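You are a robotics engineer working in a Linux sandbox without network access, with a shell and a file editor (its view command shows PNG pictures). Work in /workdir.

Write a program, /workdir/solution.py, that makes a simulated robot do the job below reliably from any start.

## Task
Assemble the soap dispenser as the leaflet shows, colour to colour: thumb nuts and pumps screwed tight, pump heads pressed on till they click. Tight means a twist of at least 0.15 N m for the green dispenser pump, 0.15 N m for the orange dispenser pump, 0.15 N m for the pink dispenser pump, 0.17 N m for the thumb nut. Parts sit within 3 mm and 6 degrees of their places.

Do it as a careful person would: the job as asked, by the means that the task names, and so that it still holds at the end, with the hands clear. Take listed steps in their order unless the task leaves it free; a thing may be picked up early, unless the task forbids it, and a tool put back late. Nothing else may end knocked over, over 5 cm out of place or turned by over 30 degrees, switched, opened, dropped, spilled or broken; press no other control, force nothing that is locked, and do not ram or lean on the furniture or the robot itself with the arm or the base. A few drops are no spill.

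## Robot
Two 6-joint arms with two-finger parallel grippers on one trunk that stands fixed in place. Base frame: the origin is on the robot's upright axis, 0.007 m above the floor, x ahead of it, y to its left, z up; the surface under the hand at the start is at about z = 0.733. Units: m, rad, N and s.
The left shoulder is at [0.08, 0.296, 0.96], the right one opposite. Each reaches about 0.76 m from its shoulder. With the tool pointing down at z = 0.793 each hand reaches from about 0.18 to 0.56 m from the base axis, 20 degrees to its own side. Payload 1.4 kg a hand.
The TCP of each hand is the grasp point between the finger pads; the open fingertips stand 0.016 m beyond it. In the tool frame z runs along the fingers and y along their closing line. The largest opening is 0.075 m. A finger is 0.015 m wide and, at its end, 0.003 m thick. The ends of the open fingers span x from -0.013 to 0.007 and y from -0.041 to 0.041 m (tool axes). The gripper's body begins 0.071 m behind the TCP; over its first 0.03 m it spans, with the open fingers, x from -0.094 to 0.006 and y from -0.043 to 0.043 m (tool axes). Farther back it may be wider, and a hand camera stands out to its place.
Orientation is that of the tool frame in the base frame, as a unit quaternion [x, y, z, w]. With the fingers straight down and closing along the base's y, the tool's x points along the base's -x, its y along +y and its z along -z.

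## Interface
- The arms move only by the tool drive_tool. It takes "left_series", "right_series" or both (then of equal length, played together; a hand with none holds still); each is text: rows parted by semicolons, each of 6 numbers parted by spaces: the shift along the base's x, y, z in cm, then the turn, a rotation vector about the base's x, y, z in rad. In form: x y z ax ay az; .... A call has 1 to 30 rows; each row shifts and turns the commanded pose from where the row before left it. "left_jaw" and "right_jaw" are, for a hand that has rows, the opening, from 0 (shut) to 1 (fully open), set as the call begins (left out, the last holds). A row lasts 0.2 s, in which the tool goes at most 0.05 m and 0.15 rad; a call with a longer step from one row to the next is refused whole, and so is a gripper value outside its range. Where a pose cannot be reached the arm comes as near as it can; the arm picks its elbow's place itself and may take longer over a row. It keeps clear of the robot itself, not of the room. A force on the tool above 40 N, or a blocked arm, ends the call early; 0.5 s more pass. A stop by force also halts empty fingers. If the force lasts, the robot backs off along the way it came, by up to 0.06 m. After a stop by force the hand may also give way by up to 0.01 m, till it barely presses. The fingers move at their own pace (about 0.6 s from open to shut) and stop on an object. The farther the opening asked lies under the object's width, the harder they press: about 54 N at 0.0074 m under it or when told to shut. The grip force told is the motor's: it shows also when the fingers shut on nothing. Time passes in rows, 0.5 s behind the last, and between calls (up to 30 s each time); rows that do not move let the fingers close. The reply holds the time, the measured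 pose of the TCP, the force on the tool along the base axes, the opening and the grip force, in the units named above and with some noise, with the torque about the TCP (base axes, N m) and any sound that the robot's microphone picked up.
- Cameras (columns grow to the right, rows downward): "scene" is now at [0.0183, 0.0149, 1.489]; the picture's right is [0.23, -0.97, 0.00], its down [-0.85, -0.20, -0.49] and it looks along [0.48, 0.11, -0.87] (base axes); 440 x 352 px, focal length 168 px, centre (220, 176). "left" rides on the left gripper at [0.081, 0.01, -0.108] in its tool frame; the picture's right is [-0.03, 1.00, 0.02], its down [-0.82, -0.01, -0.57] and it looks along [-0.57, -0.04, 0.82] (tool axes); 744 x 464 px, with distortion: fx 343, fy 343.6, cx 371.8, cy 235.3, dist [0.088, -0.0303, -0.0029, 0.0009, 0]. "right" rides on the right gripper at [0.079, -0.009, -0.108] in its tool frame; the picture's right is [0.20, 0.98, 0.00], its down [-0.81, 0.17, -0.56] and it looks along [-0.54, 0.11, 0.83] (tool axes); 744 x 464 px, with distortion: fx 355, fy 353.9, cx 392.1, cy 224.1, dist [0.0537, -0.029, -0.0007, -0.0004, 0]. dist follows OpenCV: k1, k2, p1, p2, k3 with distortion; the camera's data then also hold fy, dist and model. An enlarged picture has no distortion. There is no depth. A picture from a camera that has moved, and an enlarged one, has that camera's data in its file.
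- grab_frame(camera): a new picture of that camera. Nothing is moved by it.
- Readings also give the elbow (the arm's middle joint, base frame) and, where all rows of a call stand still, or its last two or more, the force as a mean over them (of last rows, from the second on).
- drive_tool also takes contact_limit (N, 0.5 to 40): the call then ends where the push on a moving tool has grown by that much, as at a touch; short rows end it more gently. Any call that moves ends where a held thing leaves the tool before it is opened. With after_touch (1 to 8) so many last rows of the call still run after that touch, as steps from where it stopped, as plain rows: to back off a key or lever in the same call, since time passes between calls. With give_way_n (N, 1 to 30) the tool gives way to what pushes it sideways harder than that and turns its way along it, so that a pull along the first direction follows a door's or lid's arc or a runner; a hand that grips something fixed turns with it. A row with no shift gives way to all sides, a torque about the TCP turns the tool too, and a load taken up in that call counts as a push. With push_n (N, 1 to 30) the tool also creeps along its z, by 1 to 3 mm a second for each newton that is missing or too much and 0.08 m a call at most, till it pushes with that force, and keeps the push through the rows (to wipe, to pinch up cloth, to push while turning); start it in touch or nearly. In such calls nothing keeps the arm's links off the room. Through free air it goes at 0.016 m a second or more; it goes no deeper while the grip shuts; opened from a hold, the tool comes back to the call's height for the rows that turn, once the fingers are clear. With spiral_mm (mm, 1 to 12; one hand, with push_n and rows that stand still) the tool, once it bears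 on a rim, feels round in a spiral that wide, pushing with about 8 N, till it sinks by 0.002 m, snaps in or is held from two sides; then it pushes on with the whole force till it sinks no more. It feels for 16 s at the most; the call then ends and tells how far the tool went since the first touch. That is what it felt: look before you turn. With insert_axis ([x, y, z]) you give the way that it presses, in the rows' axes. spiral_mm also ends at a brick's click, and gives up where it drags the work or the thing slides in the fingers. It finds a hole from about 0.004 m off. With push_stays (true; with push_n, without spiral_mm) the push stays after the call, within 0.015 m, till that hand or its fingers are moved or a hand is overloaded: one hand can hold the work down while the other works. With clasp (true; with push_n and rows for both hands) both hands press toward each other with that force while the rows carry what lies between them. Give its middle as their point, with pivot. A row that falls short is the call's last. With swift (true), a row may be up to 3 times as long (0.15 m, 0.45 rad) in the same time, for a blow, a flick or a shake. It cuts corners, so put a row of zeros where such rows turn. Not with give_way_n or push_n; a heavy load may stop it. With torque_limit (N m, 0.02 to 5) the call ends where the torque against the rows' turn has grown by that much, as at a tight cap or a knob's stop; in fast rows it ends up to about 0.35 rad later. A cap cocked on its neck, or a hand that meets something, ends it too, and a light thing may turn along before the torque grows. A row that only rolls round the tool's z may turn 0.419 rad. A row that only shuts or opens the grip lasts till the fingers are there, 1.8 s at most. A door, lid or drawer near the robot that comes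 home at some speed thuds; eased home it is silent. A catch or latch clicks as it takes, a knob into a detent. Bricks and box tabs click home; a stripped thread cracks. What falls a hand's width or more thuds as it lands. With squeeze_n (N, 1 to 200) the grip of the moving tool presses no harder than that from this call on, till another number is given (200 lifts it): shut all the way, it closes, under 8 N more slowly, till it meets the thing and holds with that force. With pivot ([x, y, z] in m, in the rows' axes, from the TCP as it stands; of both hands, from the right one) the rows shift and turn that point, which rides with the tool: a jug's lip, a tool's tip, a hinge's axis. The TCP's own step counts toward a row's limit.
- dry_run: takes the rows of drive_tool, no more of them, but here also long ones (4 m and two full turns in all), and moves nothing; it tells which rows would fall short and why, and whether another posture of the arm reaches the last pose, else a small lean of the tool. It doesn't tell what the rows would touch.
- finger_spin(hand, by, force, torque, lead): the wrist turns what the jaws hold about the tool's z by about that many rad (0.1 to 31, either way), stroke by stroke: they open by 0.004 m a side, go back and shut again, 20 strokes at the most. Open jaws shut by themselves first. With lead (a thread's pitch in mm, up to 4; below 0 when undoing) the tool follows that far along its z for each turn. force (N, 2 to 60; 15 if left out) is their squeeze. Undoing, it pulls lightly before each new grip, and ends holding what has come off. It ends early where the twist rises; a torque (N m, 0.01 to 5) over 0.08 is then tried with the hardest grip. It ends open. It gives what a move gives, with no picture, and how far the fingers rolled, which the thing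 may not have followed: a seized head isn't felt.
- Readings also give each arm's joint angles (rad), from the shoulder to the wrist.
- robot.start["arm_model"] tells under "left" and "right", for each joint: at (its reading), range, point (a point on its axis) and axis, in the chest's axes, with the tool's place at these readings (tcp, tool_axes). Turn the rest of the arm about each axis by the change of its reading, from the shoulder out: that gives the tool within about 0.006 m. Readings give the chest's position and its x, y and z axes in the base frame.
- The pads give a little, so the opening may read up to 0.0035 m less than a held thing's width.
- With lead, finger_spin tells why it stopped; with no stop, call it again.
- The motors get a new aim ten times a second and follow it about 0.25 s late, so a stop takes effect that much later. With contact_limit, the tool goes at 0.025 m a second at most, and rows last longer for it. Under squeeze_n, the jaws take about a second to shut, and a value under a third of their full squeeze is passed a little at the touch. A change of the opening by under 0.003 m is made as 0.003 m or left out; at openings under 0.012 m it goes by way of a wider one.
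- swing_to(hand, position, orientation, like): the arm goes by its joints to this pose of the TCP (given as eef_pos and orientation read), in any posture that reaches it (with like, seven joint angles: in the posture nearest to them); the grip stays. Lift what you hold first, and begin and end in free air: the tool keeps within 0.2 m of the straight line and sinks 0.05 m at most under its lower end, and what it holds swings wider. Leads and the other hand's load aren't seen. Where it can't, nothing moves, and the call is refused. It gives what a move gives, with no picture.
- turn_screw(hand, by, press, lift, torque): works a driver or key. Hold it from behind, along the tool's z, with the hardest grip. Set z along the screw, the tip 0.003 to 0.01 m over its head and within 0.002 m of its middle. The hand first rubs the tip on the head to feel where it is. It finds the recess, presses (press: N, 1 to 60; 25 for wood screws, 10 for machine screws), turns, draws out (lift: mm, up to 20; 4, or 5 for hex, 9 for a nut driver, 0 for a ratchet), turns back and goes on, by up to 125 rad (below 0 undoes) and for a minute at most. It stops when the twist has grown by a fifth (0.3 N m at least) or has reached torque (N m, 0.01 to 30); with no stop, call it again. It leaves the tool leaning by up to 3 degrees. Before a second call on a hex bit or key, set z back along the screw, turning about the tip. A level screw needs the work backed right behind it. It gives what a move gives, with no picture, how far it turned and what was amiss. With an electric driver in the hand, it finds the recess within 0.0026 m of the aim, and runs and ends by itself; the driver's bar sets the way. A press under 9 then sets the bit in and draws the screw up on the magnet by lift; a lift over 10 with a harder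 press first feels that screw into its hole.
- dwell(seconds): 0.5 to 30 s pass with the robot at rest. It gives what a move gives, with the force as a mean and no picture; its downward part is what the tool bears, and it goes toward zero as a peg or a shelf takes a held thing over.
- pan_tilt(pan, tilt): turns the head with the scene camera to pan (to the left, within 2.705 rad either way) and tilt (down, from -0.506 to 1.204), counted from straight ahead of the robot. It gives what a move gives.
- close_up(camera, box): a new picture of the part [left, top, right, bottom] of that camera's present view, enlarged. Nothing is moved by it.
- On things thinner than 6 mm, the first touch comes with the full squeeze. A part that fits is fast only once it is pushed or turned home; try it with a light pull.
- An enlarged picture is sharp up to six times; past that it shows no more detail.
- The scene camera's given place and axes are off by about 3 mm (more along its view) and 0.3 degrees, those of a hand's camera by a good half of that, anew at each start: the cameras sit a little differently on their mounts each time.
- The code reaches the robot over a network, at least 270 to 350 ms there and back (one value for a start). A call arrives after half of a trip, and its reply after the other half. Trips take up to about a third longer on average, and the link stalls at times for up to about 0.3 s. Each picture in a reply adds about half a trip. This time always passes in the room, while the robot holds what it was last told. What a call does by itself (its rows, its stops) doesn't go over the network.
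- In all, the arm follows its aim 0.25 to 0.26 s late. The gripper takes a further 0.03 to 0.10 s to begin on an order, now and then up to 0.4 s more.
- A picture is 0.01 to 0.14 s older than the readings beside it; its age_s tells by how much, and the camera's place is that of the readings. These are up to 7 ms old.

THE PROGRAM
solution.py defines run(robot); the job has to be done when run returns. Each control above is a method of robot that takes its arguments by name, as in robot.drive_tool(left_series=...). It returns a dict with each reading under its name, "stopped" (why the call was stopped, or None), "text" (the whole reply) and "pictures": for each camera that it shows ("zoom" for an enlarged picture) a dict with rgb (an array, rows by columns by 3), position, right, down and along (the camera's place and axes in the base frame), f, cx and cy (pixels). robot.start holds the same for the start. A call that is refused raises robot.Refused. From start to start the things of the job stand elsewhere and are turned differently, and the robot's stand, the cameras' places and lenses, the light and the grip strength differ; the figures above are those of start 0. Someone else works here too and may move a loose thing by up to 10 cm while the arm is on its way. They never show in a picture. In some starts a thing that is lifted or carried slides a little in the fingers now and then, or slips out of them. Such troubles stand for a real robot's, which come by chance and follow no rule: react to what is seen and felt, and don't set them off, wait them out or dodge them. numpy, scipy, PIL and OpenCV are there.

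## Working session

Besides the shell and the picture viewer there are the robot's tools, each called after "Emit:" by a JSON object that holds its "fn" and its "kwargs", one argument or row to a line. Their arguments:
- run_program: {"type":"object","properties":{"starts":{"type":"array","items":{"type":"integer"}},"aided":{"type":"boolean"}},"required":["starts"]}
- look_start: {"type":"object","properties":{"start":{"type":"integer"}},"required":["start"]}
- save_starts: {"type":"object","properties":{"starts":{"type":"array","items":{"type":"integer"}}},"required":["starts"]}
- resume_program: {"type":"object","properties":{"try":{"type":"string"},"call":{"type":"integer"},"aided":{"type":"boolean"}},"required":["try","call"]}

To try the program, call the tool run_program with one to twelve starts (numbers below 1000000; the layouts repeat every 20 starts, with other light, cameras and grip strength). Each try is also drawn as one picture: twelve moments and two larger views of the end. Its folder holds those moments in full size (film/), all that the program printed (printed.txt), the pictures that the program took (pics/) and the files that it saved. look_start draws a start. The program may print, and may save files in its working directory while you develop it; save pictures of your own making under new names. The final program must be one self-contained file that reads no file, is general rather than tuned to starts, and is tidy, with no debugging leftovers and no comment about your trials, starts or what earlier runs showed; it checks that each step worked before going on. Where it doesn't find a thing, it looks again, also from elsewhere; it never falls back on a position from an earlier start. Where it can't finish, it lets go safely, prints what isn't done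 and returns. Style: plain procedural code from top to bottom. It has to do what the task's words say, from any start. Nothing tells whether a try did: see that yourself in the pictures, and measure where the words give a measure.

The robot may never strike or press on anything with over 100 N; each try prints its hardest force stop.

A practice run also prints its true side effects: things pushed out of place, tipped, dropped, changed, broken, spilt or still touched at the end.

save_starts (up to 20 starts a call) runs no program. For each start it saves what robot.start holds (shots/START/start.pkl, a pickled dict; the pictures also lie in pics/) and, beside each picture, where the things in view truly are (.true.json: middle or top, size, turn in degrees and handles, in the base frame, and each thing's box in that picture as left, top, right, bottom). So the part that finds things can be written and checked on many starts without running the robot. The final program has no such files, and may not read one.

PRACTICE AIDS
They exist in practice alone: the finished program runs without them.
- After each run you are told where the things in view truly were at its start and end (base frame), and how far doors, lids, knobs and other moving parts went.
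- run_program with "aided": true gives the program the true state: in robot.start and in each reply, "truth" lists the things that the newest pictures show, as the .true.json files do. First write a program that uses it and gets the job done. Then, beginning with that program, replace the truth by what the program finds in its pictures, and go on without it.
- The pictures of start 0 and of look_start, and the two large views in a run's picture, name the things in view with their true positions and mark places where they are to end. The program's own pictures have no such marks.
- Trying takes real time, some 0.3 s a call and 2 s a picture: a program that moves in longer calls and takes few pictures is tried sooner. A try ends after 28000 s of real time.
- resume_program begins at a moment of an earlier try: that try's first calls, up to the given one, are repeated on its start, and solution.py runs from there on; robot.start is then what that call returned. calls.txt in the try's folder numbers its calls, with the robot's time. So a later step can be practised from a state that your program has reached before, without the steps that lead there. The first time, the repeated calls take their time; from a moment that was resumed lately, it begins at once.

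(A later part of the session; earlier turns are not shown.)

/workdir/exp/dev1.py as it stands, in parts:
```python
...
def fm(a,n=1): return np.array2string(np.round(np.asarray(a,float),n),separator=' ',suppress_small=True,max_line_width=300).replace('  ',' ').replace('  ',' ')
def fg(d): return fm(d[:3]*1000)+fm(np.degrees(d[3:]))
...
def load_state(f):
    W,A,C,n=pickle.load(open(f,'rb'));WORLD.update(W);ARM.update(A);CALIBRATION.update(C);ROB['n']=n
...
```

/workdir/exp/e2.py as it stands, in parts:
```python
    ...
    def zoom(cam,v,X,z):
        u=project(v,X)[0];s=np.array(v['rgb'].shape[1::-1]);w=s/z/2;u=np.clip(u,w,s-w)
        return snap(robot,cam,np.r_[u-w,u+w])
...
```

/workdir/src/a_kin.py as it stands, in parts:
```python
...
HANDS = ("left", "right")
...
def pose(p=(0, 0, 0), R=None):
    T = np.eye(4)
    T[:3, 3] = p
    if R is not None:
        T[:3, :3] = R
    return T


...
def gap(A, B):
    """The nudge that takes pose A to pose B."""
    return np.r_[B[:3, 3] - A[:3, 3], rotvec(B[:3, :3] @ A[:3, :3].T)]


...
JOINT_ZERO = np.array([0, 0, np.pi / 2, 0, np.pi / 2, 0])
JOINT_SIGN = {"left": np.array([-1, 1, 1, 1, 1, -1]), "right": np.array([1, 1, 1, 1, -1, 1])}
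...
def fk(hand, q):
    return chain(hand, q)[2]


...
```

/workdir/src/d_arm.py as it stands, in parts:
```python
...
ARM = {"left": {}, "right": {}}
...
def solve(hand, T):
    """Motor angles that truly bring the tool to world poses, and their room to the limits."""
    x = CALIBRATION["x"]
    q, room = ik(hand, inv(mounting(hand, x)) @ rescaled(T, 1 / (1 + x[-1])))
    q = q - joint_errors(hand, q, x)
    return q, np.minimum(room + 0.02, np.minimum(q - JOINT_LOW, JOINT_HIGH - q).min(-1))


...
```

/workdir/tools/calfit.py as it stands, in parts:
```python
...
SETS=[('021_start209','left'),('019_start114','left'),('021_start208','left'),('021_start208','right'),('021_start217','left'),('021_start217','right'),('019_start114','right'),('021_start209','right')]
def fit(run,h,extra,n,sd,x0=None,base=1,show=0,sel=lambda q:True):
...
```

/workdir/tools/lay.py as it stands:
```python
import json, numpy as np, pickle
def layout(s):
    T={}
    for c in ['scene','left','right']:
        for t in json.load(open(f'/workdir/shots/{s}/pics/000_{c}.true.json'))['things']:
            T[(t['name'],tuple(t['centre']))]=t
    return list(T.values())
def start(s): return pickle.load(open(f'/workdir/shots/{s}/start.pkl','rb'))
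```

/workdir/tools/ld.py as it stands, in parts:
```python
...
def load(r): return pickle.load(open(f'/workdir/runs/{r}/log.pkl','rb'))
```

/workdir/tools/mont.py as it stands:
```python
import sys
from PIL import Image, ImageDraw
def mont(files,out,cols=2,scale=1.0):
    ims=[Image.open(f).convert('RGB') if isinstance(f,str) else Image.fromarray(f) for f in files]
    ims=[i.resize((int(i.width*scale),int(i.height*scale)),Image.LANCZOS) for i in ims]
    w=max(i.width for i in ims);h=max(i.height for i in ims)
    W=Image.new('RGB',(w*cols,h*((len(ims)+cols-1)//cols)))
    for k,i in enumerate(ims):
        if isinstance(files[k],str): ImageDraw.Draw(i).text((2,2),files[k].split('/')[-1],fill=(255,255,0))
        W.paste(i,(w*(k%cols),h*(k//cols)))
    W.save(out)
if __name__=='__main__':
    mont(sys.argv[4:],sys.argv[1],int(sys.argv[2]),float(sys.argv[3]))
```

View /tmp/a.png

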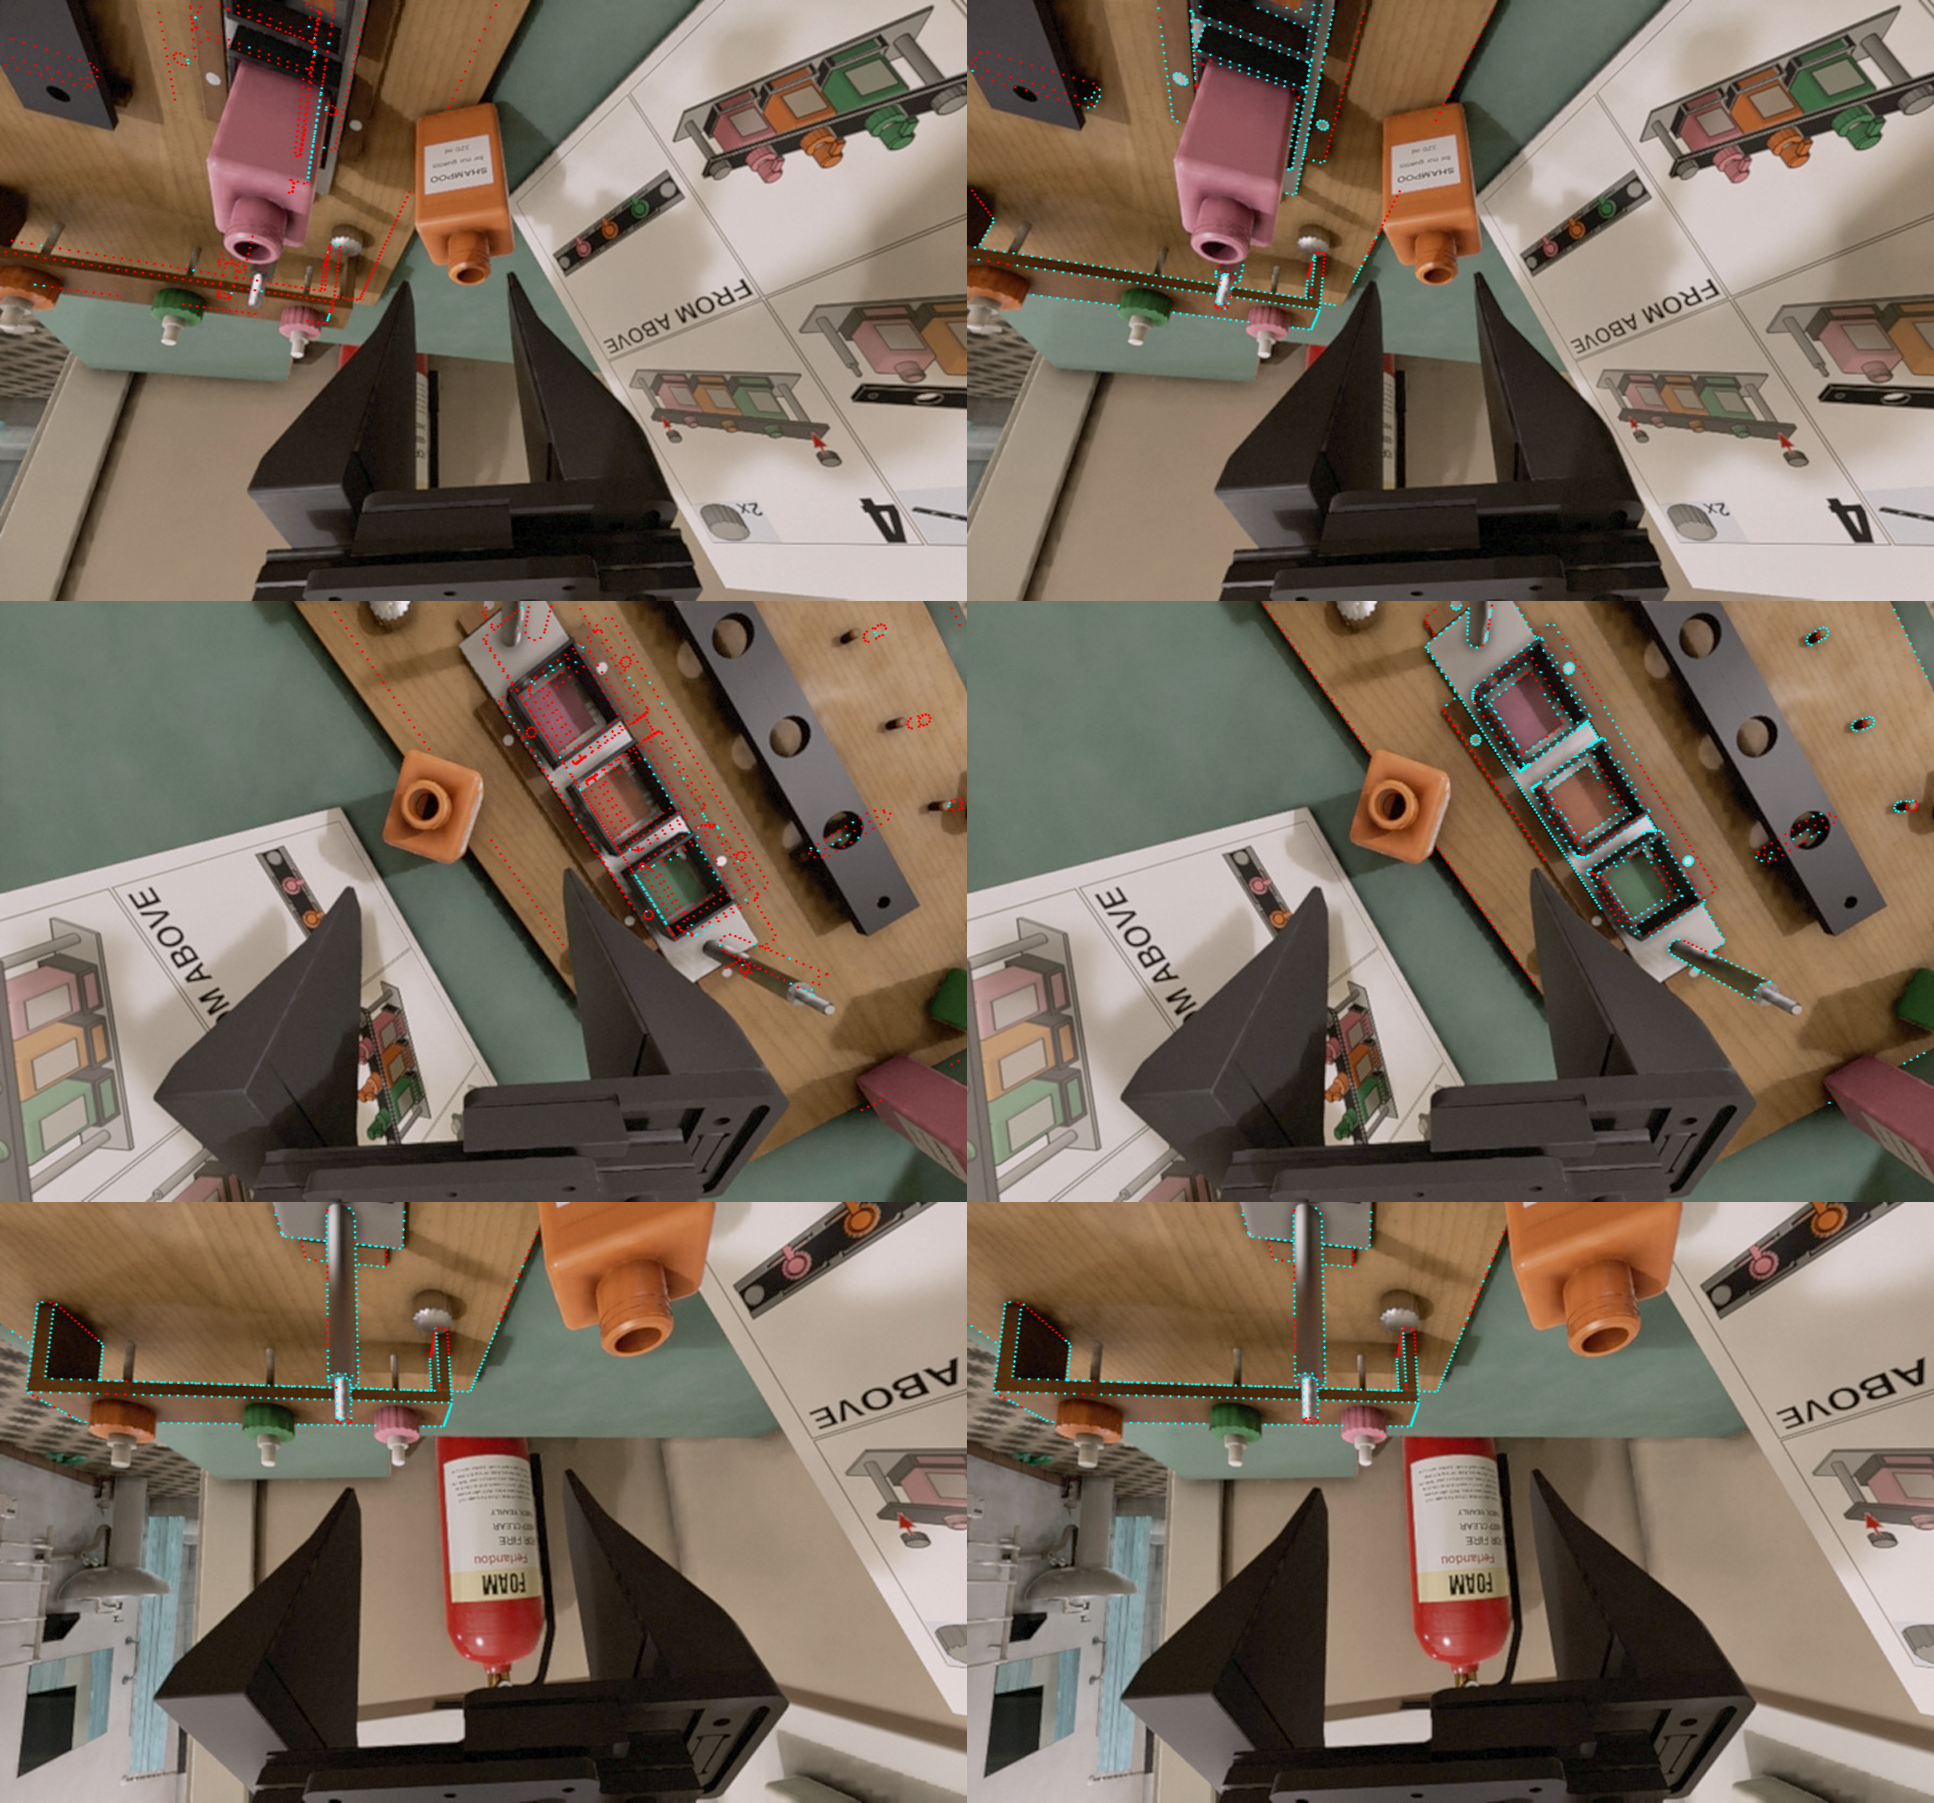

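```bash
cd /workdir/tools; cat > q_.py <<'E'
from calfit import *
def damp(J,v,lam):
    return np.einsum('nji,nj->ni',J,np.linalg.solve(J@J.transpose(0,2,1)+lam**2*np.eye(J.shape[1]),np.broadcast_to(v,J.shape[:2])[...,None])[...,0])
import sys
for run,h in [SETS[0],SETS[1]]:
    D=[o for o in pickle.load(open('/tmp/cal_%s.pkl'%run,'rb')) if o[1]==h];n=len(D)
    for name,f in dict(C=lambda h,Q,J,e,p:damp(J[:,:3],e.reshape(-1,3),.001),B=lambda h,Q,J,e,p:np.c_[damp(J[:,:3,:3],e.reshape(-1,3),.001),np.zeros((n,3))],A=lambda h,Q,J,e,p:damp(J,np.c_[e.reshape(-1,3),np.zeros((n,3))],.001)).items():
        p,a,b,_=fit(run,h,f,3*n,[.02]*3*n,None,.2);print(name,'%.2f %.3f'%(a,b),fm(np.degrees(p[:6])),fg(p[12:18]),fg(p[18:24]),p[24])
        if name=='C': keepp=p
    e=keepp[25:].reshape(-1,3);Q=np.array([o[2] for o in D]);P=fk(h,Q)[:,:3,3]
    for i in np.argsort(-P[:,0])[::2]: print(D[i][0],fm(P[i],2),fm(Q[i],2),fm(e[i]*1e3))
E
time python3 q_.py
```

```text
C 1.79 0.342 [ 0.7 1. -1.2 4.6 -1.6 -1.8] [16.6 7.7 -7.9][-0.8 -0.9 0.3] [-2.9 -0.7 3.2][0.1 0. 0. ] -0.028475604980081975
B 1.64 0.301 [ 0.3 0.7 0.2 3.8 -1.7 -2. ] [17.8 7.9 -7.6][-0.7 -0.8 0.1] [-2.7 -0.4 3. ][ 0.1 0.1 -0. ] -0.025015472843900044
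A 1.21 0.356 [ 0.3 0.2 -0.5 4.7 -2. -2.2] [3.5 0.1 0.2][-0.3 -0.7 0.1] [-1.7 -0.3 0.2][ 0.1 -0. -0. ] 0.004451768634277957
141 [0.71 0.04 0.88] [-0.38 1.18 -0.89 0.28 0. 0.07] [ -6. -11.8 -4.8]
494 [0.67 0.12 0.93] [-0.27 0.96 -0.78 0.54 -0.07 0.16] [-2.4 -7.8 -4.2]
233 [0.65 0.16 0.91] [-0.24 0.83 -0.48 0.44 -0.02 0.11] [ 1.7 -2.6 -2.2]
211 [0.64 0.19 0.9 ] [-0.02 1.12 -0.98 1.16 -0.38 -1.94] [ -4.8 -12.4 -4.5]
48 [0.63 0.22 0.85] [-0.1 0.88 -0.41 0.5 -0.29 0.55] [ 2.9 0.7 -1.2]
307 [0.62 0.16 0.9 ] [-0.27 1.03 -0.92 0.93 0.08 -0.05] [ -5.6 -11.7 -3.8]
213 [0.61 0.14 0.89] [-0.33 1.04 -0.91 0.96 0.22 -0.34] [ -5.3 -10.7 -3.3]
395 [0.6 0.17 0.89] [-0.23 0.89 -0.64 0.82 -0.15 0.46] [ 0.2 -2.8 -2.5]
454 [0.58 0.2 0.87] [-0.34 1.07 -0.87 1.29 0.19 1.7 ] [-2.3 -7.5 -3. ]
372 [0.58 0.22 0.86] [-0.12 0.86 -0.5 0.9 -0.36 1.09] [ 2.4 0. -2.6]
728 [0.56 0.24 0.86] [-0.13 0.84 -0.46 0.87 -0.12 0.58] [ 2.4 -1.5 -3.7]
199 [0.56 0.02 0.94] [-0.79 1.05 -0.75 0.98 0.91 1.87] [ 2.6 -2.6 -2.7]
562 [0.55 0.25 0.86] [-0.08 0.65 -0.11 0.57 -0.22 0.6 ] [ 2.3 -0.6 -3.1]
344 [0.55 0.1 0.9 ] [-0.53 0.78 -0.42 0.81 0.66 -1. ] [ 1.3 -4.5 -3.9]
119 [0.53 0.02 0.82] [-0.42 1.08 -0.72 1.08 -0.11 -1.78] [-1.6 -4.5 -2.6]
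292 [0.5 0.15 0.89] [-0.33 0.75 -0.43 1.04 0.14 -0.64] [ 1.9 -2.1 -3.2]
767 [0.49 0.32 0.86] [ 0.07 0.46 0.21 0.51 -0.27 0.76] [ 2.4 0.1 -3.9]
447 [0.41 0.02 0.86] [-0.57 0.89 -0.54 1.24 -0.09 -0.88] [ 2.2 -1.4 -3.2]
60 [ 0.38 -0.01 0.82] [-0.71 0.87 -0.35 0.99 0.03 -0.76] [ 1.6 -0.4 -4.9]
115 [0.37 0.26 0.79] [ 0.06 0.95 -0.15 1.23 -0.26 -0.43] [ 4.2 1. -2.6]
439 [0.35 0.47 0.86] [ 0.61 0.22 0.52 0.63 -0.38 1.31] [ 2.5 1.4 -3.4]
246 [0.29 0.28 0.89] [ 0.2 -0.3 0.9 0.77 -0.64 1.38] [ 1.3 1.6 -7.6]
C 0.97 0.235 [-0.2 -0.1 0.3 -4.1 1.1 0. ] [-11.5 1.1 0.5][ 0. -0.5 -0.1] [-5.3 -0. 5.4][-0.1 0.1 -0. ] 0.004567618624233083
B 0.86 0.205 [-0.1 0.1 0.4 -4.4 1.1 0.1] [-11.1 0.7 0.6][ 0. -0.4 -0.1] [-5.2 -0. 4.5][-0.1 0.1 -0. ] 0.003940032315860655
A 0.78 0.290 [-0.2 0.2 1. -4.9 1.3 0.1] [-2.7 0.4 -0.5][-0.2 -0.5 -0.1] [-0.8 0.1 1. ][-0.1 0.1 -0. ] -0.0014646529375477507
32 [0.59 0.12 0.83] [-0.29 1.17 -0.97 1.04 -0.28 0.57] [ 5.3 10.6 -5. ]
34 [0.58 0.11 0.82] [-0.38 1.14 -0.87 0.96 0.19 -0.48] [ 3. 5.8 -4.1]
369 [ 0.56 -0.07 0.8 ] [-0.71 1.03 -0.37 0.11 0.29 -0.14] [-2. -0.8 -2.4]
358 [ 0.53 -0.06 0.81] [-0.73 0.91 -0.2 0.04 0.31 -0.15] [-0.8 -0.1 -1.7]
41 [ 0.5 -0.01 0.86] [-0.64 1.06 -0.87 1.07 0.19 -0.48] [ 0.3 0.8 -1.1]
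1632 [0.49 0.09 0.91] [-0.71 0.72 -0.28 1.08 0.49 1.81] [-1.5 -1.2 -1.5]
1680 [0.49 0.08 0.9 ] [-0.73 0.84 -0.43 1.2 0.52 1.63] [-1.6 -0.1 -0.9]
348 [0.46 0.12 0.9 ] [-0.44 0.79 -0.53 1.22 -0.09 0.45] [-1.9 -0.7 -1. ]
1750 [0.45 0.14 0.91] [-0.62 0.64 -0.22 1.21 0.32 1.58] [-1.8 -0.6 -0.2]
1252 [0.45 0.13 0.93] [-0.38 0.67 -0.45 1.46 0.15 -1.84] [-0.8 0. -2.5]
404 [0.42 0.18 0.88] [-0.65 0.51 0.18 0.94 0.53 1.56] [-0.8 -0.6 -0.1]
59 [0.42 0.16 0.84] [-0.37 0.75 -0.21 1.09 -0.02 0.01] [-1.5 -0.5 -0.5]
417 [0.41 0.16 0.92] [-0.7 0.47 0.12 1.07 0.54 1.5 ] [-0.1 -1.1 -1. ]
1738 [ 0.41 -0.06 0.83] [-0.6 1.02 -0.58 1.15 -0.37 -1.65] [-2. -0.1 -0.9]
1531 [0.4 0.04 0.86] [-0.67 0.93 -0.6 1.29 -0.02 0.24] [-2.5 0.5 -0.3]
202 [0.39 0.4 0.87] [ 0.41 0.35 0.28 0.87 -0.45 1.27] [-0.7 -1.4 -1.9]
1512 [0.39 0.05 0.82] [-0.64 0.91 -0.41 1.13 -0.02 -0.06] [-2. 0.5 0.2]
1771 [0.38 0.24 0.85] [-0.25 0.51 0.14 1. -0.02 0.65] [-1.4 -0.1 -0.6]
501 [ 0.38 -0.02 0.83] [-0.82 0.67 -0.04 0.65 0.26 -0.65] [-1.5 -0.2 -1.5]
374 [0.38 0.05 0.8 ] [-0.58 0.37 0.85 -0.48 -0.26 0.22] [-0.3 0.1 -1.2]
63 [0.37 0.13 0.87] [-0.57 0.43 0.18 1. 0.43 -1.49] [-1.1 0. -0.6]
1612 [0.37 0.25 0.85] [-0.15 0.34 0.36 0.78 -0.06 0.22] [-1.5 -0.4 -0.5]
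385 [0.37 0.05 0.83] [-0.69 0.42 0.36 0.42 0.11 -0.28] [-1.1 -0.1 -0.6]
1725 [0.36 0.27 0.84] [-0. 0.16 0.64 0.54 -0.37 0.84] [-1.4 0.2 -1.5]
1727 [0.35 0.25 0.84] [-0.19 0.07 0.76 0.38 0.12 -0.3 ] [-1.3 -0.7 -0.5]
220 [0.29 0.18 0.82] [-0.53 0.23 0.66 0.73 -0.2 1.42] [-0.7 -0.5 -0.8]
232 [0.27 0.17 0.89] [-0.56 0.01 0.61 0.92 0.26 -1.21] [-1.8 -0.4 0. ]
1590 [0.23 0.16 0.8 ] [-0.47 0.13 0.91 0.61 -0.02 -1.7 ] [-1.1 -0. -0.2]
real	0m5.607s
user	0m9.530s
sys	0m0.106s
```

```bash
cd /workdir/tools; cat > q_.py <<'E'
from calfit import *
from multiprocessing import Pool
def damp(J,v,lam):
    return np.einsum('nji,nj->ni',J,np.linalg.solve(J@J.transpose(0,2,1)+lam**2*np.eye(J.shape[1]),np.broadcast_to(v,J.shape[:2])[...,None])[...,0])
def cap(d,c,o): return d*np.minimum(1,abs(c)/(np.linalg.norm(d,ord=o,axis=1,keepdims=True)+1e-9))
def A1(h,Q,J,e,p): return cap(damp(J,np.r_[e[:3],0,0,0],e[3]),e[4],2)
def A2(h,Q,J,e,p): return cap(damp(J,np.r_[e[:3],e[5:8]],e[3]),e[4],2)
def A3(h,Q,J,e,p): return cap(damp(J,np.r_[e[:3],e[5:8]],e[3]),e[4],np.inf)
def B1(h,Q,J,e,p): return cap(np.c_[damp(J[:,:3,:3],e[:3],e[3]),np.zeros((len(Q),3))],e[4],2)
def C1(h,Q,J,e,p): return cap(damp(J[:,:3],e[:3],e[3]),e[4],2)
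def one(m,run,h):
    s=fit(run,h,lambda *a:0,0,[])[0][12:15]*[1,1,.3];R=[]
    for c in (.03,.05,.08,.12,.18):
        p,x,y,n=fit(run,h,globals()[m],8,[.02,.02,.02,.02,.05,.03,.03,.03],[*s,.005,c,0,0,0],.1);R.append((x+5*y,'%s %s %s n=%d %.2f mm %.2f deg'%(m,run,h,n,x,y),fm(np.degrees(p[:6])),fg(p[12:18]),fg(p[18:24]),fm(p[24:]*1e3)))
    return min(R)[1:]
if __name__=='__main__':
    for r in Pool(2).starmap(one,[(m,*s) for s in SETS[:2]+SETS[6:7] for m in 'A1 A2 A3 B1 C1'.split()]):print(*r)
E
time python3 q_.py
```

```text
A1 021_start209 left n=43 1.73 mm 0.37 deg [ 0.2 0.4 1.5 2.6 -1.9 -2.3] [-5.3 -3.6 -2.6][-0.2 -0.7 0.1] [-3. -0.5 1. ][ 0.1 -0. -0. ] [-17.6 28.6 12.2 2.5 0. 297. 0. 0. 0. ]
A2 021_start209 left n=43 1.77 mm 0.28 deg [-0. 0.4 2. 2.7 -1.9 -2. ] [-3.8 -1.5 -1.9][-0.3 -0.4 -0. ] [-3. -0.8 1.1][0.1 0. 0. ] [-17.4 28.5 12.3 2.7 0.1 273.2 -1.3 -6.3 12.4]
A3 021_start209 left n=43 1.76 mm 0.28 deg [-0. 0.4 1.9 2.7 -1.9 -2. ] [-3.7 -1.5 -2. ][-0.3 -0.4 -0. ] [-3. -0.8 1.1][0.1 0. 0. ] [-17.5 28.4 12.3 2.8 -0. 223.6 -1.2 -5.6 12.1]
B1 021_start209 left n=43 4.34 mm 0.52 deg [-0. 1.7 -2.4 6.4 -1.5 -1.8] [ 7.5 5.8 -8.1][-0.9 -0.9 -0. ] [-3.2 -0.6 4.4][0.1 0.1 0. ] [-18.4 18.5 12. 1.2 0.7 32.8 0. 0. 0. ]
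C1 021_start209 left n=43 4.64 mm 0.52 deg [ 0.1 2.4 -3. 6.7 -1.7 -2. ] [ 9.2 6.6 -9.3][-0.8 -1. 0. ] [-3.8 -0.1 4.3][ 0.2 0.1 -0. ] [-20. 20.5 9.9 0.7 2.3 18. 0. 0. 0. ]
A1 019_start114 left n=56 1.43 mm 0.29 deg [-0.2 0.3 -0. -3.8 1.3 0.2] [ 3.3 8.5 -1.5][-0.1 -0.5 -0.1] [-5. 0.1 5.8][-0.1 0. -0. ] [ 4.3 -16.3 -8.4 2.4 0.1 130.9 0. 0. 0. ]
A2 019_start114 left n=56 1.44 mm 0.27 deg [-0.1 0.2 -0.1 -3.6 1.2 -0. ] [ 2.8 8.5 -1.3][ 0.1 -0.2 -0. ] [-5.2 0.2 5.6][-0.1 0. -0. ] [ 4.3 -15.3 -9.5 3.2 0.1 132.6 -2.7 -5.8 -5.7]
A3 019_start114 left n=56 1.43 mm 0.27 deg [-0.1 0.2 -0.1 -3.6 1.2 -0. ] [ 2.5 8.5 -1.3][ 0.1 -0.2 -0. ] [-5.2 0.2 5.6][-0.1 0. -0. ] [ 4.2 -14.8 -9.5 3.1 0.1 100.4 -2.8 -6. -5.4]
B1 019_start114 left n=56 2.58 mm 0.30 deg [-0. -0.3 0.4 -4. 1.1 0.2] [-12.3 0.5 0.9][ 0. -0.3 -0. ] [-5.6 0.3 4.8][-0.1 0. -0. ] [ 6.6 -0.7 -1.4 0.6 18.4 80. 0. 0. 0. ]
C1 019_start114 left n=56 2.57 mm 0.30 deg [-0. -0.5 0.5 -4. 1.1 0.2] [-12.2 0.6 1. ][ 0.1 -0.2 -0. ] [-5.6 0.3 4.9][-0.1 0. -0. ] [ 6.4 -0.7 -1.6 0.1 5.4 120. 0. 0. 0. ]
A1 019_start114 right n=34 1.66 mm 0.34 deg [-0.4 0.3 0.3 3.4 1.6 -4.4] [-1.8 4.5 -0.6][-0.5 -0.5 -0.2] [-1.1 0.2 1.7][ 0.1 0. -0. ] [ 5.1 20.6 -0.3 -1.7 0.2 205.8 0. 0. 0. ]
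A2 019_start114 right n=34 1.58 mm 0.30 deg [-0.3 0.5 0.1 3.4 1.8 -4.5] [-0.8 4.5 -0.3][-0.4 -0.4 -0.1] [-1.1 0.2 1.9][-0. 0. -0.] [ 5.4 20.1 -1.7 -1. 0.2 180.7 -1.9 -4. -6.2]
A3 019_start114 right n=34 1.62 mm 0.31 deg [-0.4 0.4 0.2 3.3 1.8 -4.5] [-0.9 4.2 -0.3][-0.3 -0.4 -0.1] [-1.2 0.2 1.9][-0. 0. -0.] [ 5.9 20.2 -1.3 -1. 0.3 148.1 -2.9 -3.2 -5.8]
B1 019_start114 right n=34 2.76 mm 0.38 deg [-0.3 1.8 -2. 4.8 1.6 -4.7] [ 8.5 3.6 -3. ][-0.3 -0.5 -0.1] [-0.8 -0.1 4.1][-0.3 -0. -0. ] [ 5.1 11.2 -6.2 2.3 2.1 17.7 0. 0. 0. ]
C1 019_start114 right n=34 2.94 mm 0.37 deg [-0.4 1.8 -1.9 5.1 1.6 -4.6] [10.9 2.9 -3.8][-0.4 -0.5 -0.2] [-0.3 -0.4 4. ][-0.2 -0.1 -0. ] [ 2.6 14.8 -2.1 4. 7.3 10.1 0. 0. 0. ]
real	2m6.109s
user	4m9.640s
sys	0m0.356s
```

```bash
cd /workdir/tools; cat ld.py; ls ../runs/021_start209 ../runs/021_start209/pics | head -30; grep -E '^(209|21[0-3]|30[5-7]) ' ../runs/021_start209/calls.txt | cut -c1-400; cat > q_.py <<'E'
from dv import *
for n in (9,14,0):
    s=start(n)
    for h in HANDS:
        q=(np.delete(s[h+"_joint angles"],2)-JOINT_ZERO)*JOINT_SIGN[h];T=pose(s[h+"_eef_pos"],Rotation.from_quat(s[h+"_orientation"]).as_matrix());print(n,h,fm(q,2),fg(gap(fk(h,q),T)))
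    print(s['chest position'],s['chest axes'])
print(start(9)['arm_model']['left'])
E
python3 q_.py
```

```text
import pickle,sys,numpy as np,cv2
sys.path.insert(0,'/workdir');sys.path.insert(0,'/workdir/tools')
from mont import mont
from lay import *
np.set_printoptions(precision=4,suppress=True,linewidth=160)
def load(r): return pickle.load(open(f'/workdir/runs/{r}/log.pkl','rb'))
../runs/021_start209:
calls.txt
film
film.png
log.pkl
pics
printed.txt
solution.py
state_cal.pkl
state_end.pkl
state_fet_green_head4.pkl
state_fet_nut3.pkl
state_fet_orange_head2.pkl
state_fet_pink_head1.pkl
state_fit_green_bottle1.pkl
state_fit_orange_bottle0.pkl
state_fit_pink_bottle2.pkl
trace.txt
views.pkl

../runs/021_start209/pics:
000_left.json
000_left.png
000_right.json
000_right.png
000_scene.json
000_scene.png
004_zoom.json
004_zoom.png
005_zoom.json
209 464.0 s close_up
210 476.0 s drive_tool
211 476.3 s close_up
212 480.7 s drive_tool
213 481.0 s close_up
305 635.5 s close_up
306 637.9 s drive_tool
307 638.2 s close_up
9 left [-0.24 0.17 0.1 1.27 0.01 -0.24] [-0.2 -0.3 0.2][-0. -0. -0.]
9 right [ 0.7 0.15 -0.06 1.47 -0.01 0.7 ] [-0.2 0.1 -0.1][ 0. -0. 0.]
[-0.0, -0.0001, 0.9601] [[1.0, 0.0, 0.0], [0.0, 1.0, 0.0], [0.0, 0.0, 1.0]]
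14 left [-0.2 0.13 -0.06 1.53 -0.01 -0.19] [ 0.2 -0.1 0.1][-0. 0.1 0. ]
14 right [-0.38 0.1 0.14 1.34 0. -0.38] [ 0.2 -0. 0.1][ 0. -0. 0.1]
[-0.0, -0.0001, 0.96] [[1.0, 0.0, 0.0], [0.0, 1.0, 0.0], [0.0, 0.0, 1.0]]
0 left [-0.18 0.23 0.04 1.3 0.01 -0.18] [-0.4 0.3 0.4][-0.1 -0. 0.1]
0 right [ 0.58 0.33 -0.1 1.32 -0.01 0.57] [ 0. 0.4 -0.3][0. 0. 0.]
[0.0, -0.0, 0.9601] [[1.0, 0.0004, 0.0], [-0.0004, 1.0, 0.0], [0.0, 0.0, 1.0]]
{'at': [0.23928, 0.1693, 0.00017, 1.6729, 1.27287, 1.5776, 0.23719], 'range': [[-2.58309, 3.01942], [-1.53589, 2.05949], [0.0, 0.0], [0.03491, 3.05433], [-1.53589, 1.53589], [0.03491, 3.10669], [-2.05949, 2.05949]], 'point': [[0.06, 0.3, -0.0409], [0.0794, 0.2952, 0.0], [0.0794, 0.2952, 0.0], [0.1227, 0.2847, 0.2602], [0.3676, 0.2249, 0.2523], [0.4079, 0.2151, 0.1794], [0.3705, 0.2245, 0.143]], 'axis': [[0.0, 0.0, -1.0], [0.237, 0.9715, 0.0], [0.0, 0.0, 0.0], [0.237, 0.9715, 0.0], [0.237, 0.9715, 0.0], [0.9712, -0.2369, 0.0263], [-0.0272, -0.0003, 0.9996]], 'slides': [False, False, False, False, False, False, False], 'tcp': [0.33, 0.2246, 0.0109], 'tool_axes': [[-0.9996, 0.0021, -0.0272], [0.002, 1.0, 0.0004], [0.0272, 0.0003, -0.9996]]}
```

```bash
cd /workdir/tools; cat > q_.py <<'E'
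from dv import *
import json,os
run='021_start209'
load_state(f'/workdir/runs/{run}/state_cal.pkl')
D={o[0]:o for o in pickle.load(open('/tmp/cal_%s.pkl'%run,'rb'))}
P={f:json.load(open(f)) for f in glob.glob(f'/workdir/runs/{run}/pics/*zoom.json')}
print(len(P),list(P.values())[0])
for m in (211,70,307,56,48):
    c=(fk('left',D[m][2])@ARM['left']['mount'])[:3,3]
    f=min(P,key=lambda f:np.linalg.norm(P[f]['position']-c));print(m,os.path.basename(f),fm((P[f]['position']-c)*1e3))
E
python3 q_.py
```

```text
447 {'position': [0.4555, 0.0357, 0.9149], 'right': [0.481, 0.8707, 0.1019], 'down': [0.1575, -0.2003, 0.967], 'along': [0.8625, -0.4491, -0.2334], 'f': 309.0, 'cx': 362.9, 'cy': 238.7, 'age_s': 0.026}
211 248_zoom.json [0.3 0.1 0.5]
70 090_zoom.json [-0.1 -0. -0. ]
307 349_zoom.json [ 0.2 -0.1 0. ]
56 072_zoom.json [-0.2 0. 0. ]
48 062_zoom.json [ 0.1 -0.1 0. ]
```

```bash
cd /workdir/tools; cat > q_.py <<'E'
from calfit import *
for run,h in SETS[1:]:
    print(run,h);p,a,b,n=fit(run,h,lambda *a:0,0,[],show=5,sel=lambda q:q[2]>-.65);print(n,fm(np.degrees(p[:6])),fg(p[12:18]))
E
python3 q_.py; cat ../src/g_hand.py
```

```text
019_start114 left
32 [-0.29 1.17 -0.97 1.04 -0.28 0.57] [ 4.8 12. -3.5][0. 0.3 1. ]
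112 [-0.45 1.09 -0.92 1.13 0.31 -0.8 ] [ 4.4 8. -2.1][-0. 0.2 0.9]
41 [-0.64 1.06 -0.87 1.07 0.19 -0.48] [ 1.7 2.1 -0.1][-0.1 -0.2 0.1]
34 [-0.38 1.14 -0.87 0.96 0.19 -0.48] [ 4. 6.8 -2.2][0.2 0.1 0.7]
37 [-0.82 1.18 -0.84 1.12 0.4 1.94] [-0.2 0.1 0. ][-0. 0.1 0. ]
56 [-0.3 -0. 0.1 -3.7 1.1 0.1] [-11.8 1.4 -1.6][-0.1 -0.5 -0.1]
021_start208 left
171 [-0.63 1.09 -0.99 0.83 0.1 -0.17] [ 1. -1.2 2.2][ 0. -0.7 0.1]
52 [-0.31 1.1 -0.99 0.87 -0.22 0.32] [-0.6 -0.1 -0.6][-0.1 -0. -0.1]
112 [-0.41 1. -0.96 1.02 -0.02 0.02] [-0.8 0.8 -0.2][0. 0.1 0.1]
812 [-0.35 0.97 -0.83 0.63 -0.07 0.05] [-1.2 0.4 0.6][ 0. -0. 0.1]
532 [-0.31 1.08 -0.82 0.69 -0.22 0.32] [-0.2 0.4 0.1][ 0. -0. -0.]
52 [ 0.1 0.5 -0.4 2.3 -1.1 1.6] [ 9.5 -4.5 -6.5][ 0.2 -0.9 0.1]
021_start208 right
154 [ 0.2 1.09 -0.99 0.81 0.41 -0.48] [ 0.2 0.6 -0.1][-0. -0.2 -0.1]
1145 [ 0.18 1.02 -0.95 1. 0.34 -0.55] [-0.4 -0.7 -0.3][ 0.1 -0.1 -0.1]
144 [ 0.07 0.96 -0.92 1.2 0.5 -0.93] [-0.4 0.3 -0.1][ 0.1 0. -0.1]
550 [ 0.52 1.15 -0.91 1.35 -0.01 -1.35] [ 0.1 -0.4 -0.1][ 0.3 0. -0. ]
1133 [-0.06 1.06 -0.9 1.22 0.4 -1.11] [-0.1 1.6 -0.6][0.1 0.1 0.1]
37 [-0.3 0.1 0.2 -0.6 1.2 -1.7] [-1. -5.6 -4.3][-0.2 -0.8 -0.1]
021_start217 left
209 [-0.22 1.13 -0.82 1.49 0. 1.73] [-0.1 -0.8 -0.1][ 0. -0.3 -0.1]
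579 [-0.44 0.96 -0.8 1.07 0.05 -0.17] [-0.3 -0.3 0.2][ 0. -0.1 0.2]
237 [-0.38 1.12 -0.7 0.84 0.4 -0.85] [ 0.4 -0.6 -0.1][ 0.1 -0. 0.1]
548 [-0.38 0.88 -0.65 1.2 0.01 -0.12] [-0.9 -0.1 -0.7][-0. -0.1 -0.2]
405 [-0.29 0.93 -0.64 0.7 -0.14 0.21] [ 0.4 0.2 -0.2][-0. -0. 0.]
43 [-0.1 0.2 0.6 -1.7 0.7 -1.8] [0.5 4. 4.6][ 0.1 -1. -0. ]
021_start217 right
97 [ 0.16 1.18 -1.04 1.35 0.58 -1.47] [-0.6 -0.2 -0.3][ 0.1 -0. -0. ]
414 [ 0.42 1.04 -0.94 1.04 0.16 -0.42] [-0.2 -0.3 0.6][ 0. 0. -0.]
670 [ 1.27 1.08 -0.88 1.03 -0.3 0.6 ] [1.2 0.3 1.6][-0. 0. 0.]
482 [ 0.82 1.11 -0.87 1.2 -0.09 0.46] [-0.2 -0. 0.7][0. 0.1 0. ]
309 [ 0.15 1.07 -0.83 1.24 0.58 -1.49] [-0.6 -0. -0.4][ 0.1 -0.1 -0.1]
24 [-0.3 0. 0. -0.5 1.1 3.6] [3.2 0.9 4. ][-0.2 -0.4 -0.1]
019_start114 right
1308 [ 0.27 0.99 -0.97 1.1 0.25 -0.53] [-6.3 5.1 0.2][-0. 0.6 0.6]
1302 [ 0.28 1.07 -0.93 0.92 0.15 -0.28] [-7.4 5.1 0.3][0.1 0.3 0.3]
150 [ 0.51 1.14 -0.89 1.28 -0.02 -1.92] [-6.1 6.5 0.3][0.4 0.1 0.4]
1306 [ 0.61 1. -0.82 1.18 -0.45 -1.84] [-0.7 5.1 -0.9][0.4 0.5 0.3]
1304 [ 0.65 1.06 -0.79 1.06 -0.59 -1.83] [-1. 2.8 -0.6][0.1 0.4 0.2]
34 [-0.6 -0. -0.2 3.9 1.7 -4.5] [17.3 4.4 -6.1][-0.5 -0.4 -0.2]
021_start209 right
77 [ 0.07 1.1 -0.98 0.73 0.38 -0.4 ] [-6.4 -2.7 -2.9][-0.1 0.5 -0.3]
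73 [ 0.15 1.01 -0.94 0.85 0.13 -0.15] [-6. -1.6 -1.6][ 0.1 0.4 -0.2]
398 [ 0.27 1.06 -0.83 0.53 0.08 -0.04] [-3.7 -1.3 -1. ][0.2 0.1 0. ]
75 [-0.15 1.12 -0.82 0.65 0.75 -0.78] [-1.8 3.5 -1.3][0.1 0. 0.2]
367 [ 0.16 1.01 -0.78 0.66 0.49 -0.55] [-1.9 0.6 -0.4][-0. 0.1 -0.1]
13 [-0.1 0.3 0.6 2.1 -0.5 -1.5] [13.6 4.8 -5.3][-0.1 -0.6 -0. ]


# ---------------------------------------------------------------- handling parts

def hand_views(robot, hand, part):
    """A whole picture, which also tells where the hand is, and the closest ones of a part that both hands can take."""
    whole, close = locate_hand(robot, hand, part), []
    for h, margin, most in [(hand, 100, 3.5)] + [(other_hand(hand), 45, 6)] * (ARM[other_hand(hand)]["watched"] is part):
        uv = project(dict(ARM[h]["lens"], T=true_camera(h, CALIBRATION["x"])), apply(part["T"], part["outline"]))[0]
        zoom = min(np.min(ARM[h]["frame"] / (np.ptp(uv, axis=0) + margin)), most)
        middle = apply(part["T"], (part["outline"].min(0) + part["outline"].max(0)) / 2)
        close.append(whole if zoom < 1.5 and h == hand else hand_picture(robot, h, middle, max(zoom, 1)))
    return whole, close


def confirm(robot, hand, part, root):
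    """Refine the pose of a part in front of the hand; it is an error if the part's place shows and is empty."""
    before, (whole, close) = part["T"], hand_views(robot, hand, part)
    fit = align(close, bodies(), [index_of(part)], [part], middle_of(part), root)
    weigh_pixels(whole, part)
    covered = coverage(whole, part)
    trace("seen", part, dict(fit, covered=covered), gap(before, part["T"]))
    keep("confirm " + part["name"], *([whole] + close)[-2:])
    if fit["count"] < 25:
        part["T"] = before
    elif fit["found"] + 0.3 * min(covered, 0.6) < (0.33 if part["paint"] == CHROME else 0.45) or fit["far"] > 5:
        part.update(T=before, sure=False, landmark=False, fitted=False)
        raise RuntimeError("it isn't where it was expected")
    part["last"] = part["T"]


def check_in_hand(robot, hand):
    """Measure how the held part lies between the pads, where it may have slid or swung."""
    part = ARM[hand]["held"]
    whole, close = hand_views(robot, hand, part)
    before, sight, fits = part["T"], np.r_[unit(middle_of(part) - whole["T"][:3, 3]), 0, 0, 0], []
    for shift, turn, depth, handicap in ((0.001, 2.5, 0.002 * (len(close) - 1), 0), (0.005, 4 * len(close), 0.005, 0.03)):
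        part["T"] = before
        root = np.kron(np.eye(2), tool(hand)[:3, :3]) @ spread([shift, 0.0005, shift], [0.7, turn, 0.7])
        root = np.c_[root - np.outer(sight, sight @ root), depth * sight,
                     np.r_[0, 0, 0, before[:3, 2] * np.radians(turn) * (part["kind"] != "bar")]]
        fit = align(close, bodies(), [index_of(part)], [part], tool(hand)[:3, 3], without_spin(part, root))
        fits.append((fit["score"] - handicap, fit["found"], part["T"]))
        trace("held", part, fit, gap(part["in_hand"], inv(tool(hand)) @ part["T"]))
    _, found, part["T"] = max(fits, key=lambda fit: fit[0])
    keep("held " + part["name"], *([whole] + close)[-2:])
    require(found > 0.25, "it can't be made out in the hand")
    part["in_hand"] = inv(tool(hand)) @ part["T"]
    return close


def go_to(robot, hand, T):
    q, room = solve(hand, T)
    require(room > -0.06 and travel(robot, hand, q), "there is no way for the %s hand" % hand)


def grip(robot, hand, part, width, force=200):
    set_jaw(robot, hand, 0, squeeze_n=force)
    trace("grip", ARM[hand]["opening"] * 1000, width * 1000)
    if ARM[hand]["opening"] < width / 3:
        part.update(fitted=False, sure=False, ruled_out=[middle_of(part)], T=None)
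    require(-0.0045 < ARM[hand]["opening"] - width < 0.0025, "the fingers didn't close on it as they should")


def between_pads(H, G):
    """A part's pose H in the tool frame after the closing pads have centred it and set it straight."""
    H = shifted(H, [0, -apply(H, G[:3, 3])[1], 0])
    return pose(R=rot(np.cross(H[:3, 2], unit(H[:3, 2] * [1, 0, 1])))) @ H


def jaw_for(hand, T, width, part):
    """An opening round a part that leaves the fingers some room on their outer sides too."""
    rooms = np.array([JAW_ROOM, 0.012, 0.009, 0.006])
    gaps = [leeway(hand, T[None], width + room, obstacles(part))[0] for room in rooms]
    return width + rooms[np.argmax(np.minimum(gaps, rooms / 2 - 0.004) + rooms / 8)]


def way_out(hand, T, opening):
    """A near and a farther pose by which the open hand leaves a grasp or comes to it."""
    near = stepped_clear(hand, T, -0.022 * T[:3, 2], opening)
    return near, stepped_clear(hand, near, 0.02 * UP - 0.01 * T[:3, 2], opening)


def come_near(robot, hand, part, T, width):
    """Bring the open hand to hover before a grasp; returns the opening with which to go on."""
    require(park(robot, other_hand(hand)), "the other arm can't make way")
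    opening = jaw_for(hand, T, width, part)
    far = way_out(hand, T, opening)[1]
    set_jaw(robot, hand, opening + 0.014 * (leeway(hand, far[None], opening + 0.014, obstacles())[0] > 0.003))
    go_to(robot, hand, far)
    return opening


def pick_up(robot, hand, part, G, width):
    opening = come_near(robot, hand, part, part["T"] @ G, width)
    confirm(robot, hand, part, resting_doubt(part, 0.002, 2.4))
    slide(robot, hand, way_out(hand, part["T"] @ G, opening)[0], 0.005, opening)
    confirm(robot, hand, part, resting_doubt(part, 0.001, 1.2))
    slide(robot, hand, part["T"] @ G, 0.005)
    part.update(sure=False, landmark=False, fitted=False, origin=part["T"], grasp=G)
    require(settle(robot, hand, part["T"] @ G, 0.0012, upright=1) < 0.0035, "the hand doesn't get round it")
    grip(robot, hand, part, width)
    part["in_hand"] = between_pads(inv(tool(hand)) @ part["T"], G)
    ARM[hand]["held"] = part
    under_deck = DECK_EDGE + 0.008 - apply(inv(WORLD["base"]) @ part["T"], part["outline"])[:, 0].min()
    if under_deck > 0:
        slide(robot, hand, shifted(tool(hand), 0.005 * UP + under_deck * WORLD["base"][:3, 0]), 0.005)
    lift, guided = UP * lift_from(part, part["T"]), part["T"][2, 3] > 0.04
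    slide(robot, hand, shifted(tool(hand), lift) if guided else stepped_clear(hand, tool(hand), lift, width))
    check_in_hand(robot, hand)


def holding_at(hand, P):
    return P @ inv(ARM[hand]["held"]["in_hand"])


def carry_over(robot, hand, P, rise, watched=False):
    """Take the held part over the place P, if it can still be put there as it now lies in the hand."""
    arm = ARM[hand]
    go_to(robot, hand, holding_at(hand, shifted(P, rise * UP)))
    if watched:
        watch(robot, hand)
    check_in_hand(robot, hand)
    q, room = solve(hand, holding_at(hand, P))
    clear = distances(obstacles(arm["held"]), *arm_balls(hand, q[None], arm["opening"]))[0]
    trace("over", room, clear * 1000)
    return room > -0.02 and clear > -0.002


def let_go(robot, hand, part):
    """Ease off, open the fingers and draw them back."""
    arm = ARM[hand]
    arm["held"] = None
    drive(robot, hand, [joints(hand) + arm["bias"]])
    if arm["jaw"] < 0.001:
        set_jaw(robot, hand, jaw_for(hand, tool(hand), arm["opening"], part) if part else arm["opening"] + JAW_ROOM)
    for T in way_out(hand, tool(hand), arm["jaw"]):
        slide(robot, hand, T)


def put_down(robot, hand, P, tilting=False):
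    """Set the held part down at a resting pose, or tilted so that it drops into that pose."""
    part = ARM[hand]["held"]
    Q = set_down(part, P, inv(part["in_hand"])[None])[0] @ part["in_hand"] if tilting else P
    carry_over(robot, hand, Q, lift_from(part, P))
    for height in (lift_from(part, P) - 0.007, 0.005)[part["kind"] != "pump":]:
        above = shifted(Q, height * UP)
        slide(robot, hand, holding_at(hand, above), 0.005)
        settle(robot, hand, holding_at(hand, above), 0.0015, apply(above, [0, 0, part["outline"][:, 2].min()]))
    slide(robot, hand, holding_at(hand, shifted(Q, -0.002 * UP)), 0.003)
    show(hand, part, Q, "put")
    part.update(T=P, last=P, sure=False)
    let_go(robot, hand, part)


def lay_aside(robot, hand):
    """Set the held part down on a free place that suits the way it is held, or else where it came from."""
    arm, part = ARM[hand], ARM[hand]["held"]
    slide(robot, hand, shifted(tool(hand), RISES[part["kind"]] * UP))
    for held in (inv(part["in_hand"]), part["grasp"]):
        place = plan_stopover(part, hand, held, arm["opening"])
        if place is not None:
            return put_down(robot, hand, place, rights_itself(part))
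    return put_down(robot, hand, part["origin"])


def shake(robot, hand, T):
    """Circle a little round a pose, so that a chamfer can draw the held part in."""
    angles = np.linspace(0, 2.5 * np.pi, 8)
    circle = [shifted(T, r * np.array([np.cos(a), np.sin(a), 0])) for a, r in zip(angles, [0.002] * 7 + [0])]
    drive(robot, hand, led(hand, solve(hand, np.array(circle))[0]))


def peck(robot, hand, T):
    """Lift the tool a little, bring it down to a pose with each joint coming from its usual side, and bear on lightly."""
    here, q, above = solve(hand, np.array([shifted(tool(hand), (T[2, 3] + 0.004 - tool(hand)[2, 3]) * UP), T,
                                           shifted(T, 0.006 * UP)]))[0]
    back = np.where(np.abs(above - q) * LEVERS > 0.0015, above - q, 0.0015 / LEVERS)
    aims = led(hand, [here] + [q + share * back for share in (1, 1, 0.6, 0.3, 0)])
    drive(robot, hand, aims + [aims[-1] + strain(hand, q, -force * UP) for force in (1.5, 3.5, 6, 6, 2.5)])


def push(robot, hand, aim, rows=3):
    """Ramp the aims up to, or down from, a strain against something that holds the hand."""
    drive(robot, hand, np.linspace(ARM[hand]["aim"], aim + ARM[hand]["bias"], rows + 1)[1:])


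def swung(T, P, angle):
    """A pose carried round the upright axis of P."""
    return P @ spin(angle) @ inv(P) @ T


def swing(robot, hand, T, P, angle, force=0.0, step=0.25, **options):
    """Carry the tool from pose T round the axis of P, bearing down with a force."""
    turns = np.linspace(0, angle, int(abs(angle) / step) + 2)[1:]
    path, room = solve(hand, np.array([swung(T, P, a) for a in turns]))
    path = path[np.minimum.accumulate(room) > -0.03]
    aims = [aim + strain(hand, q, -force * UP) for aim, q in zip(led(hand, path), path)]
    return len(path) > 0 and drive(robot, hand, aims, swift=True, **options)
```

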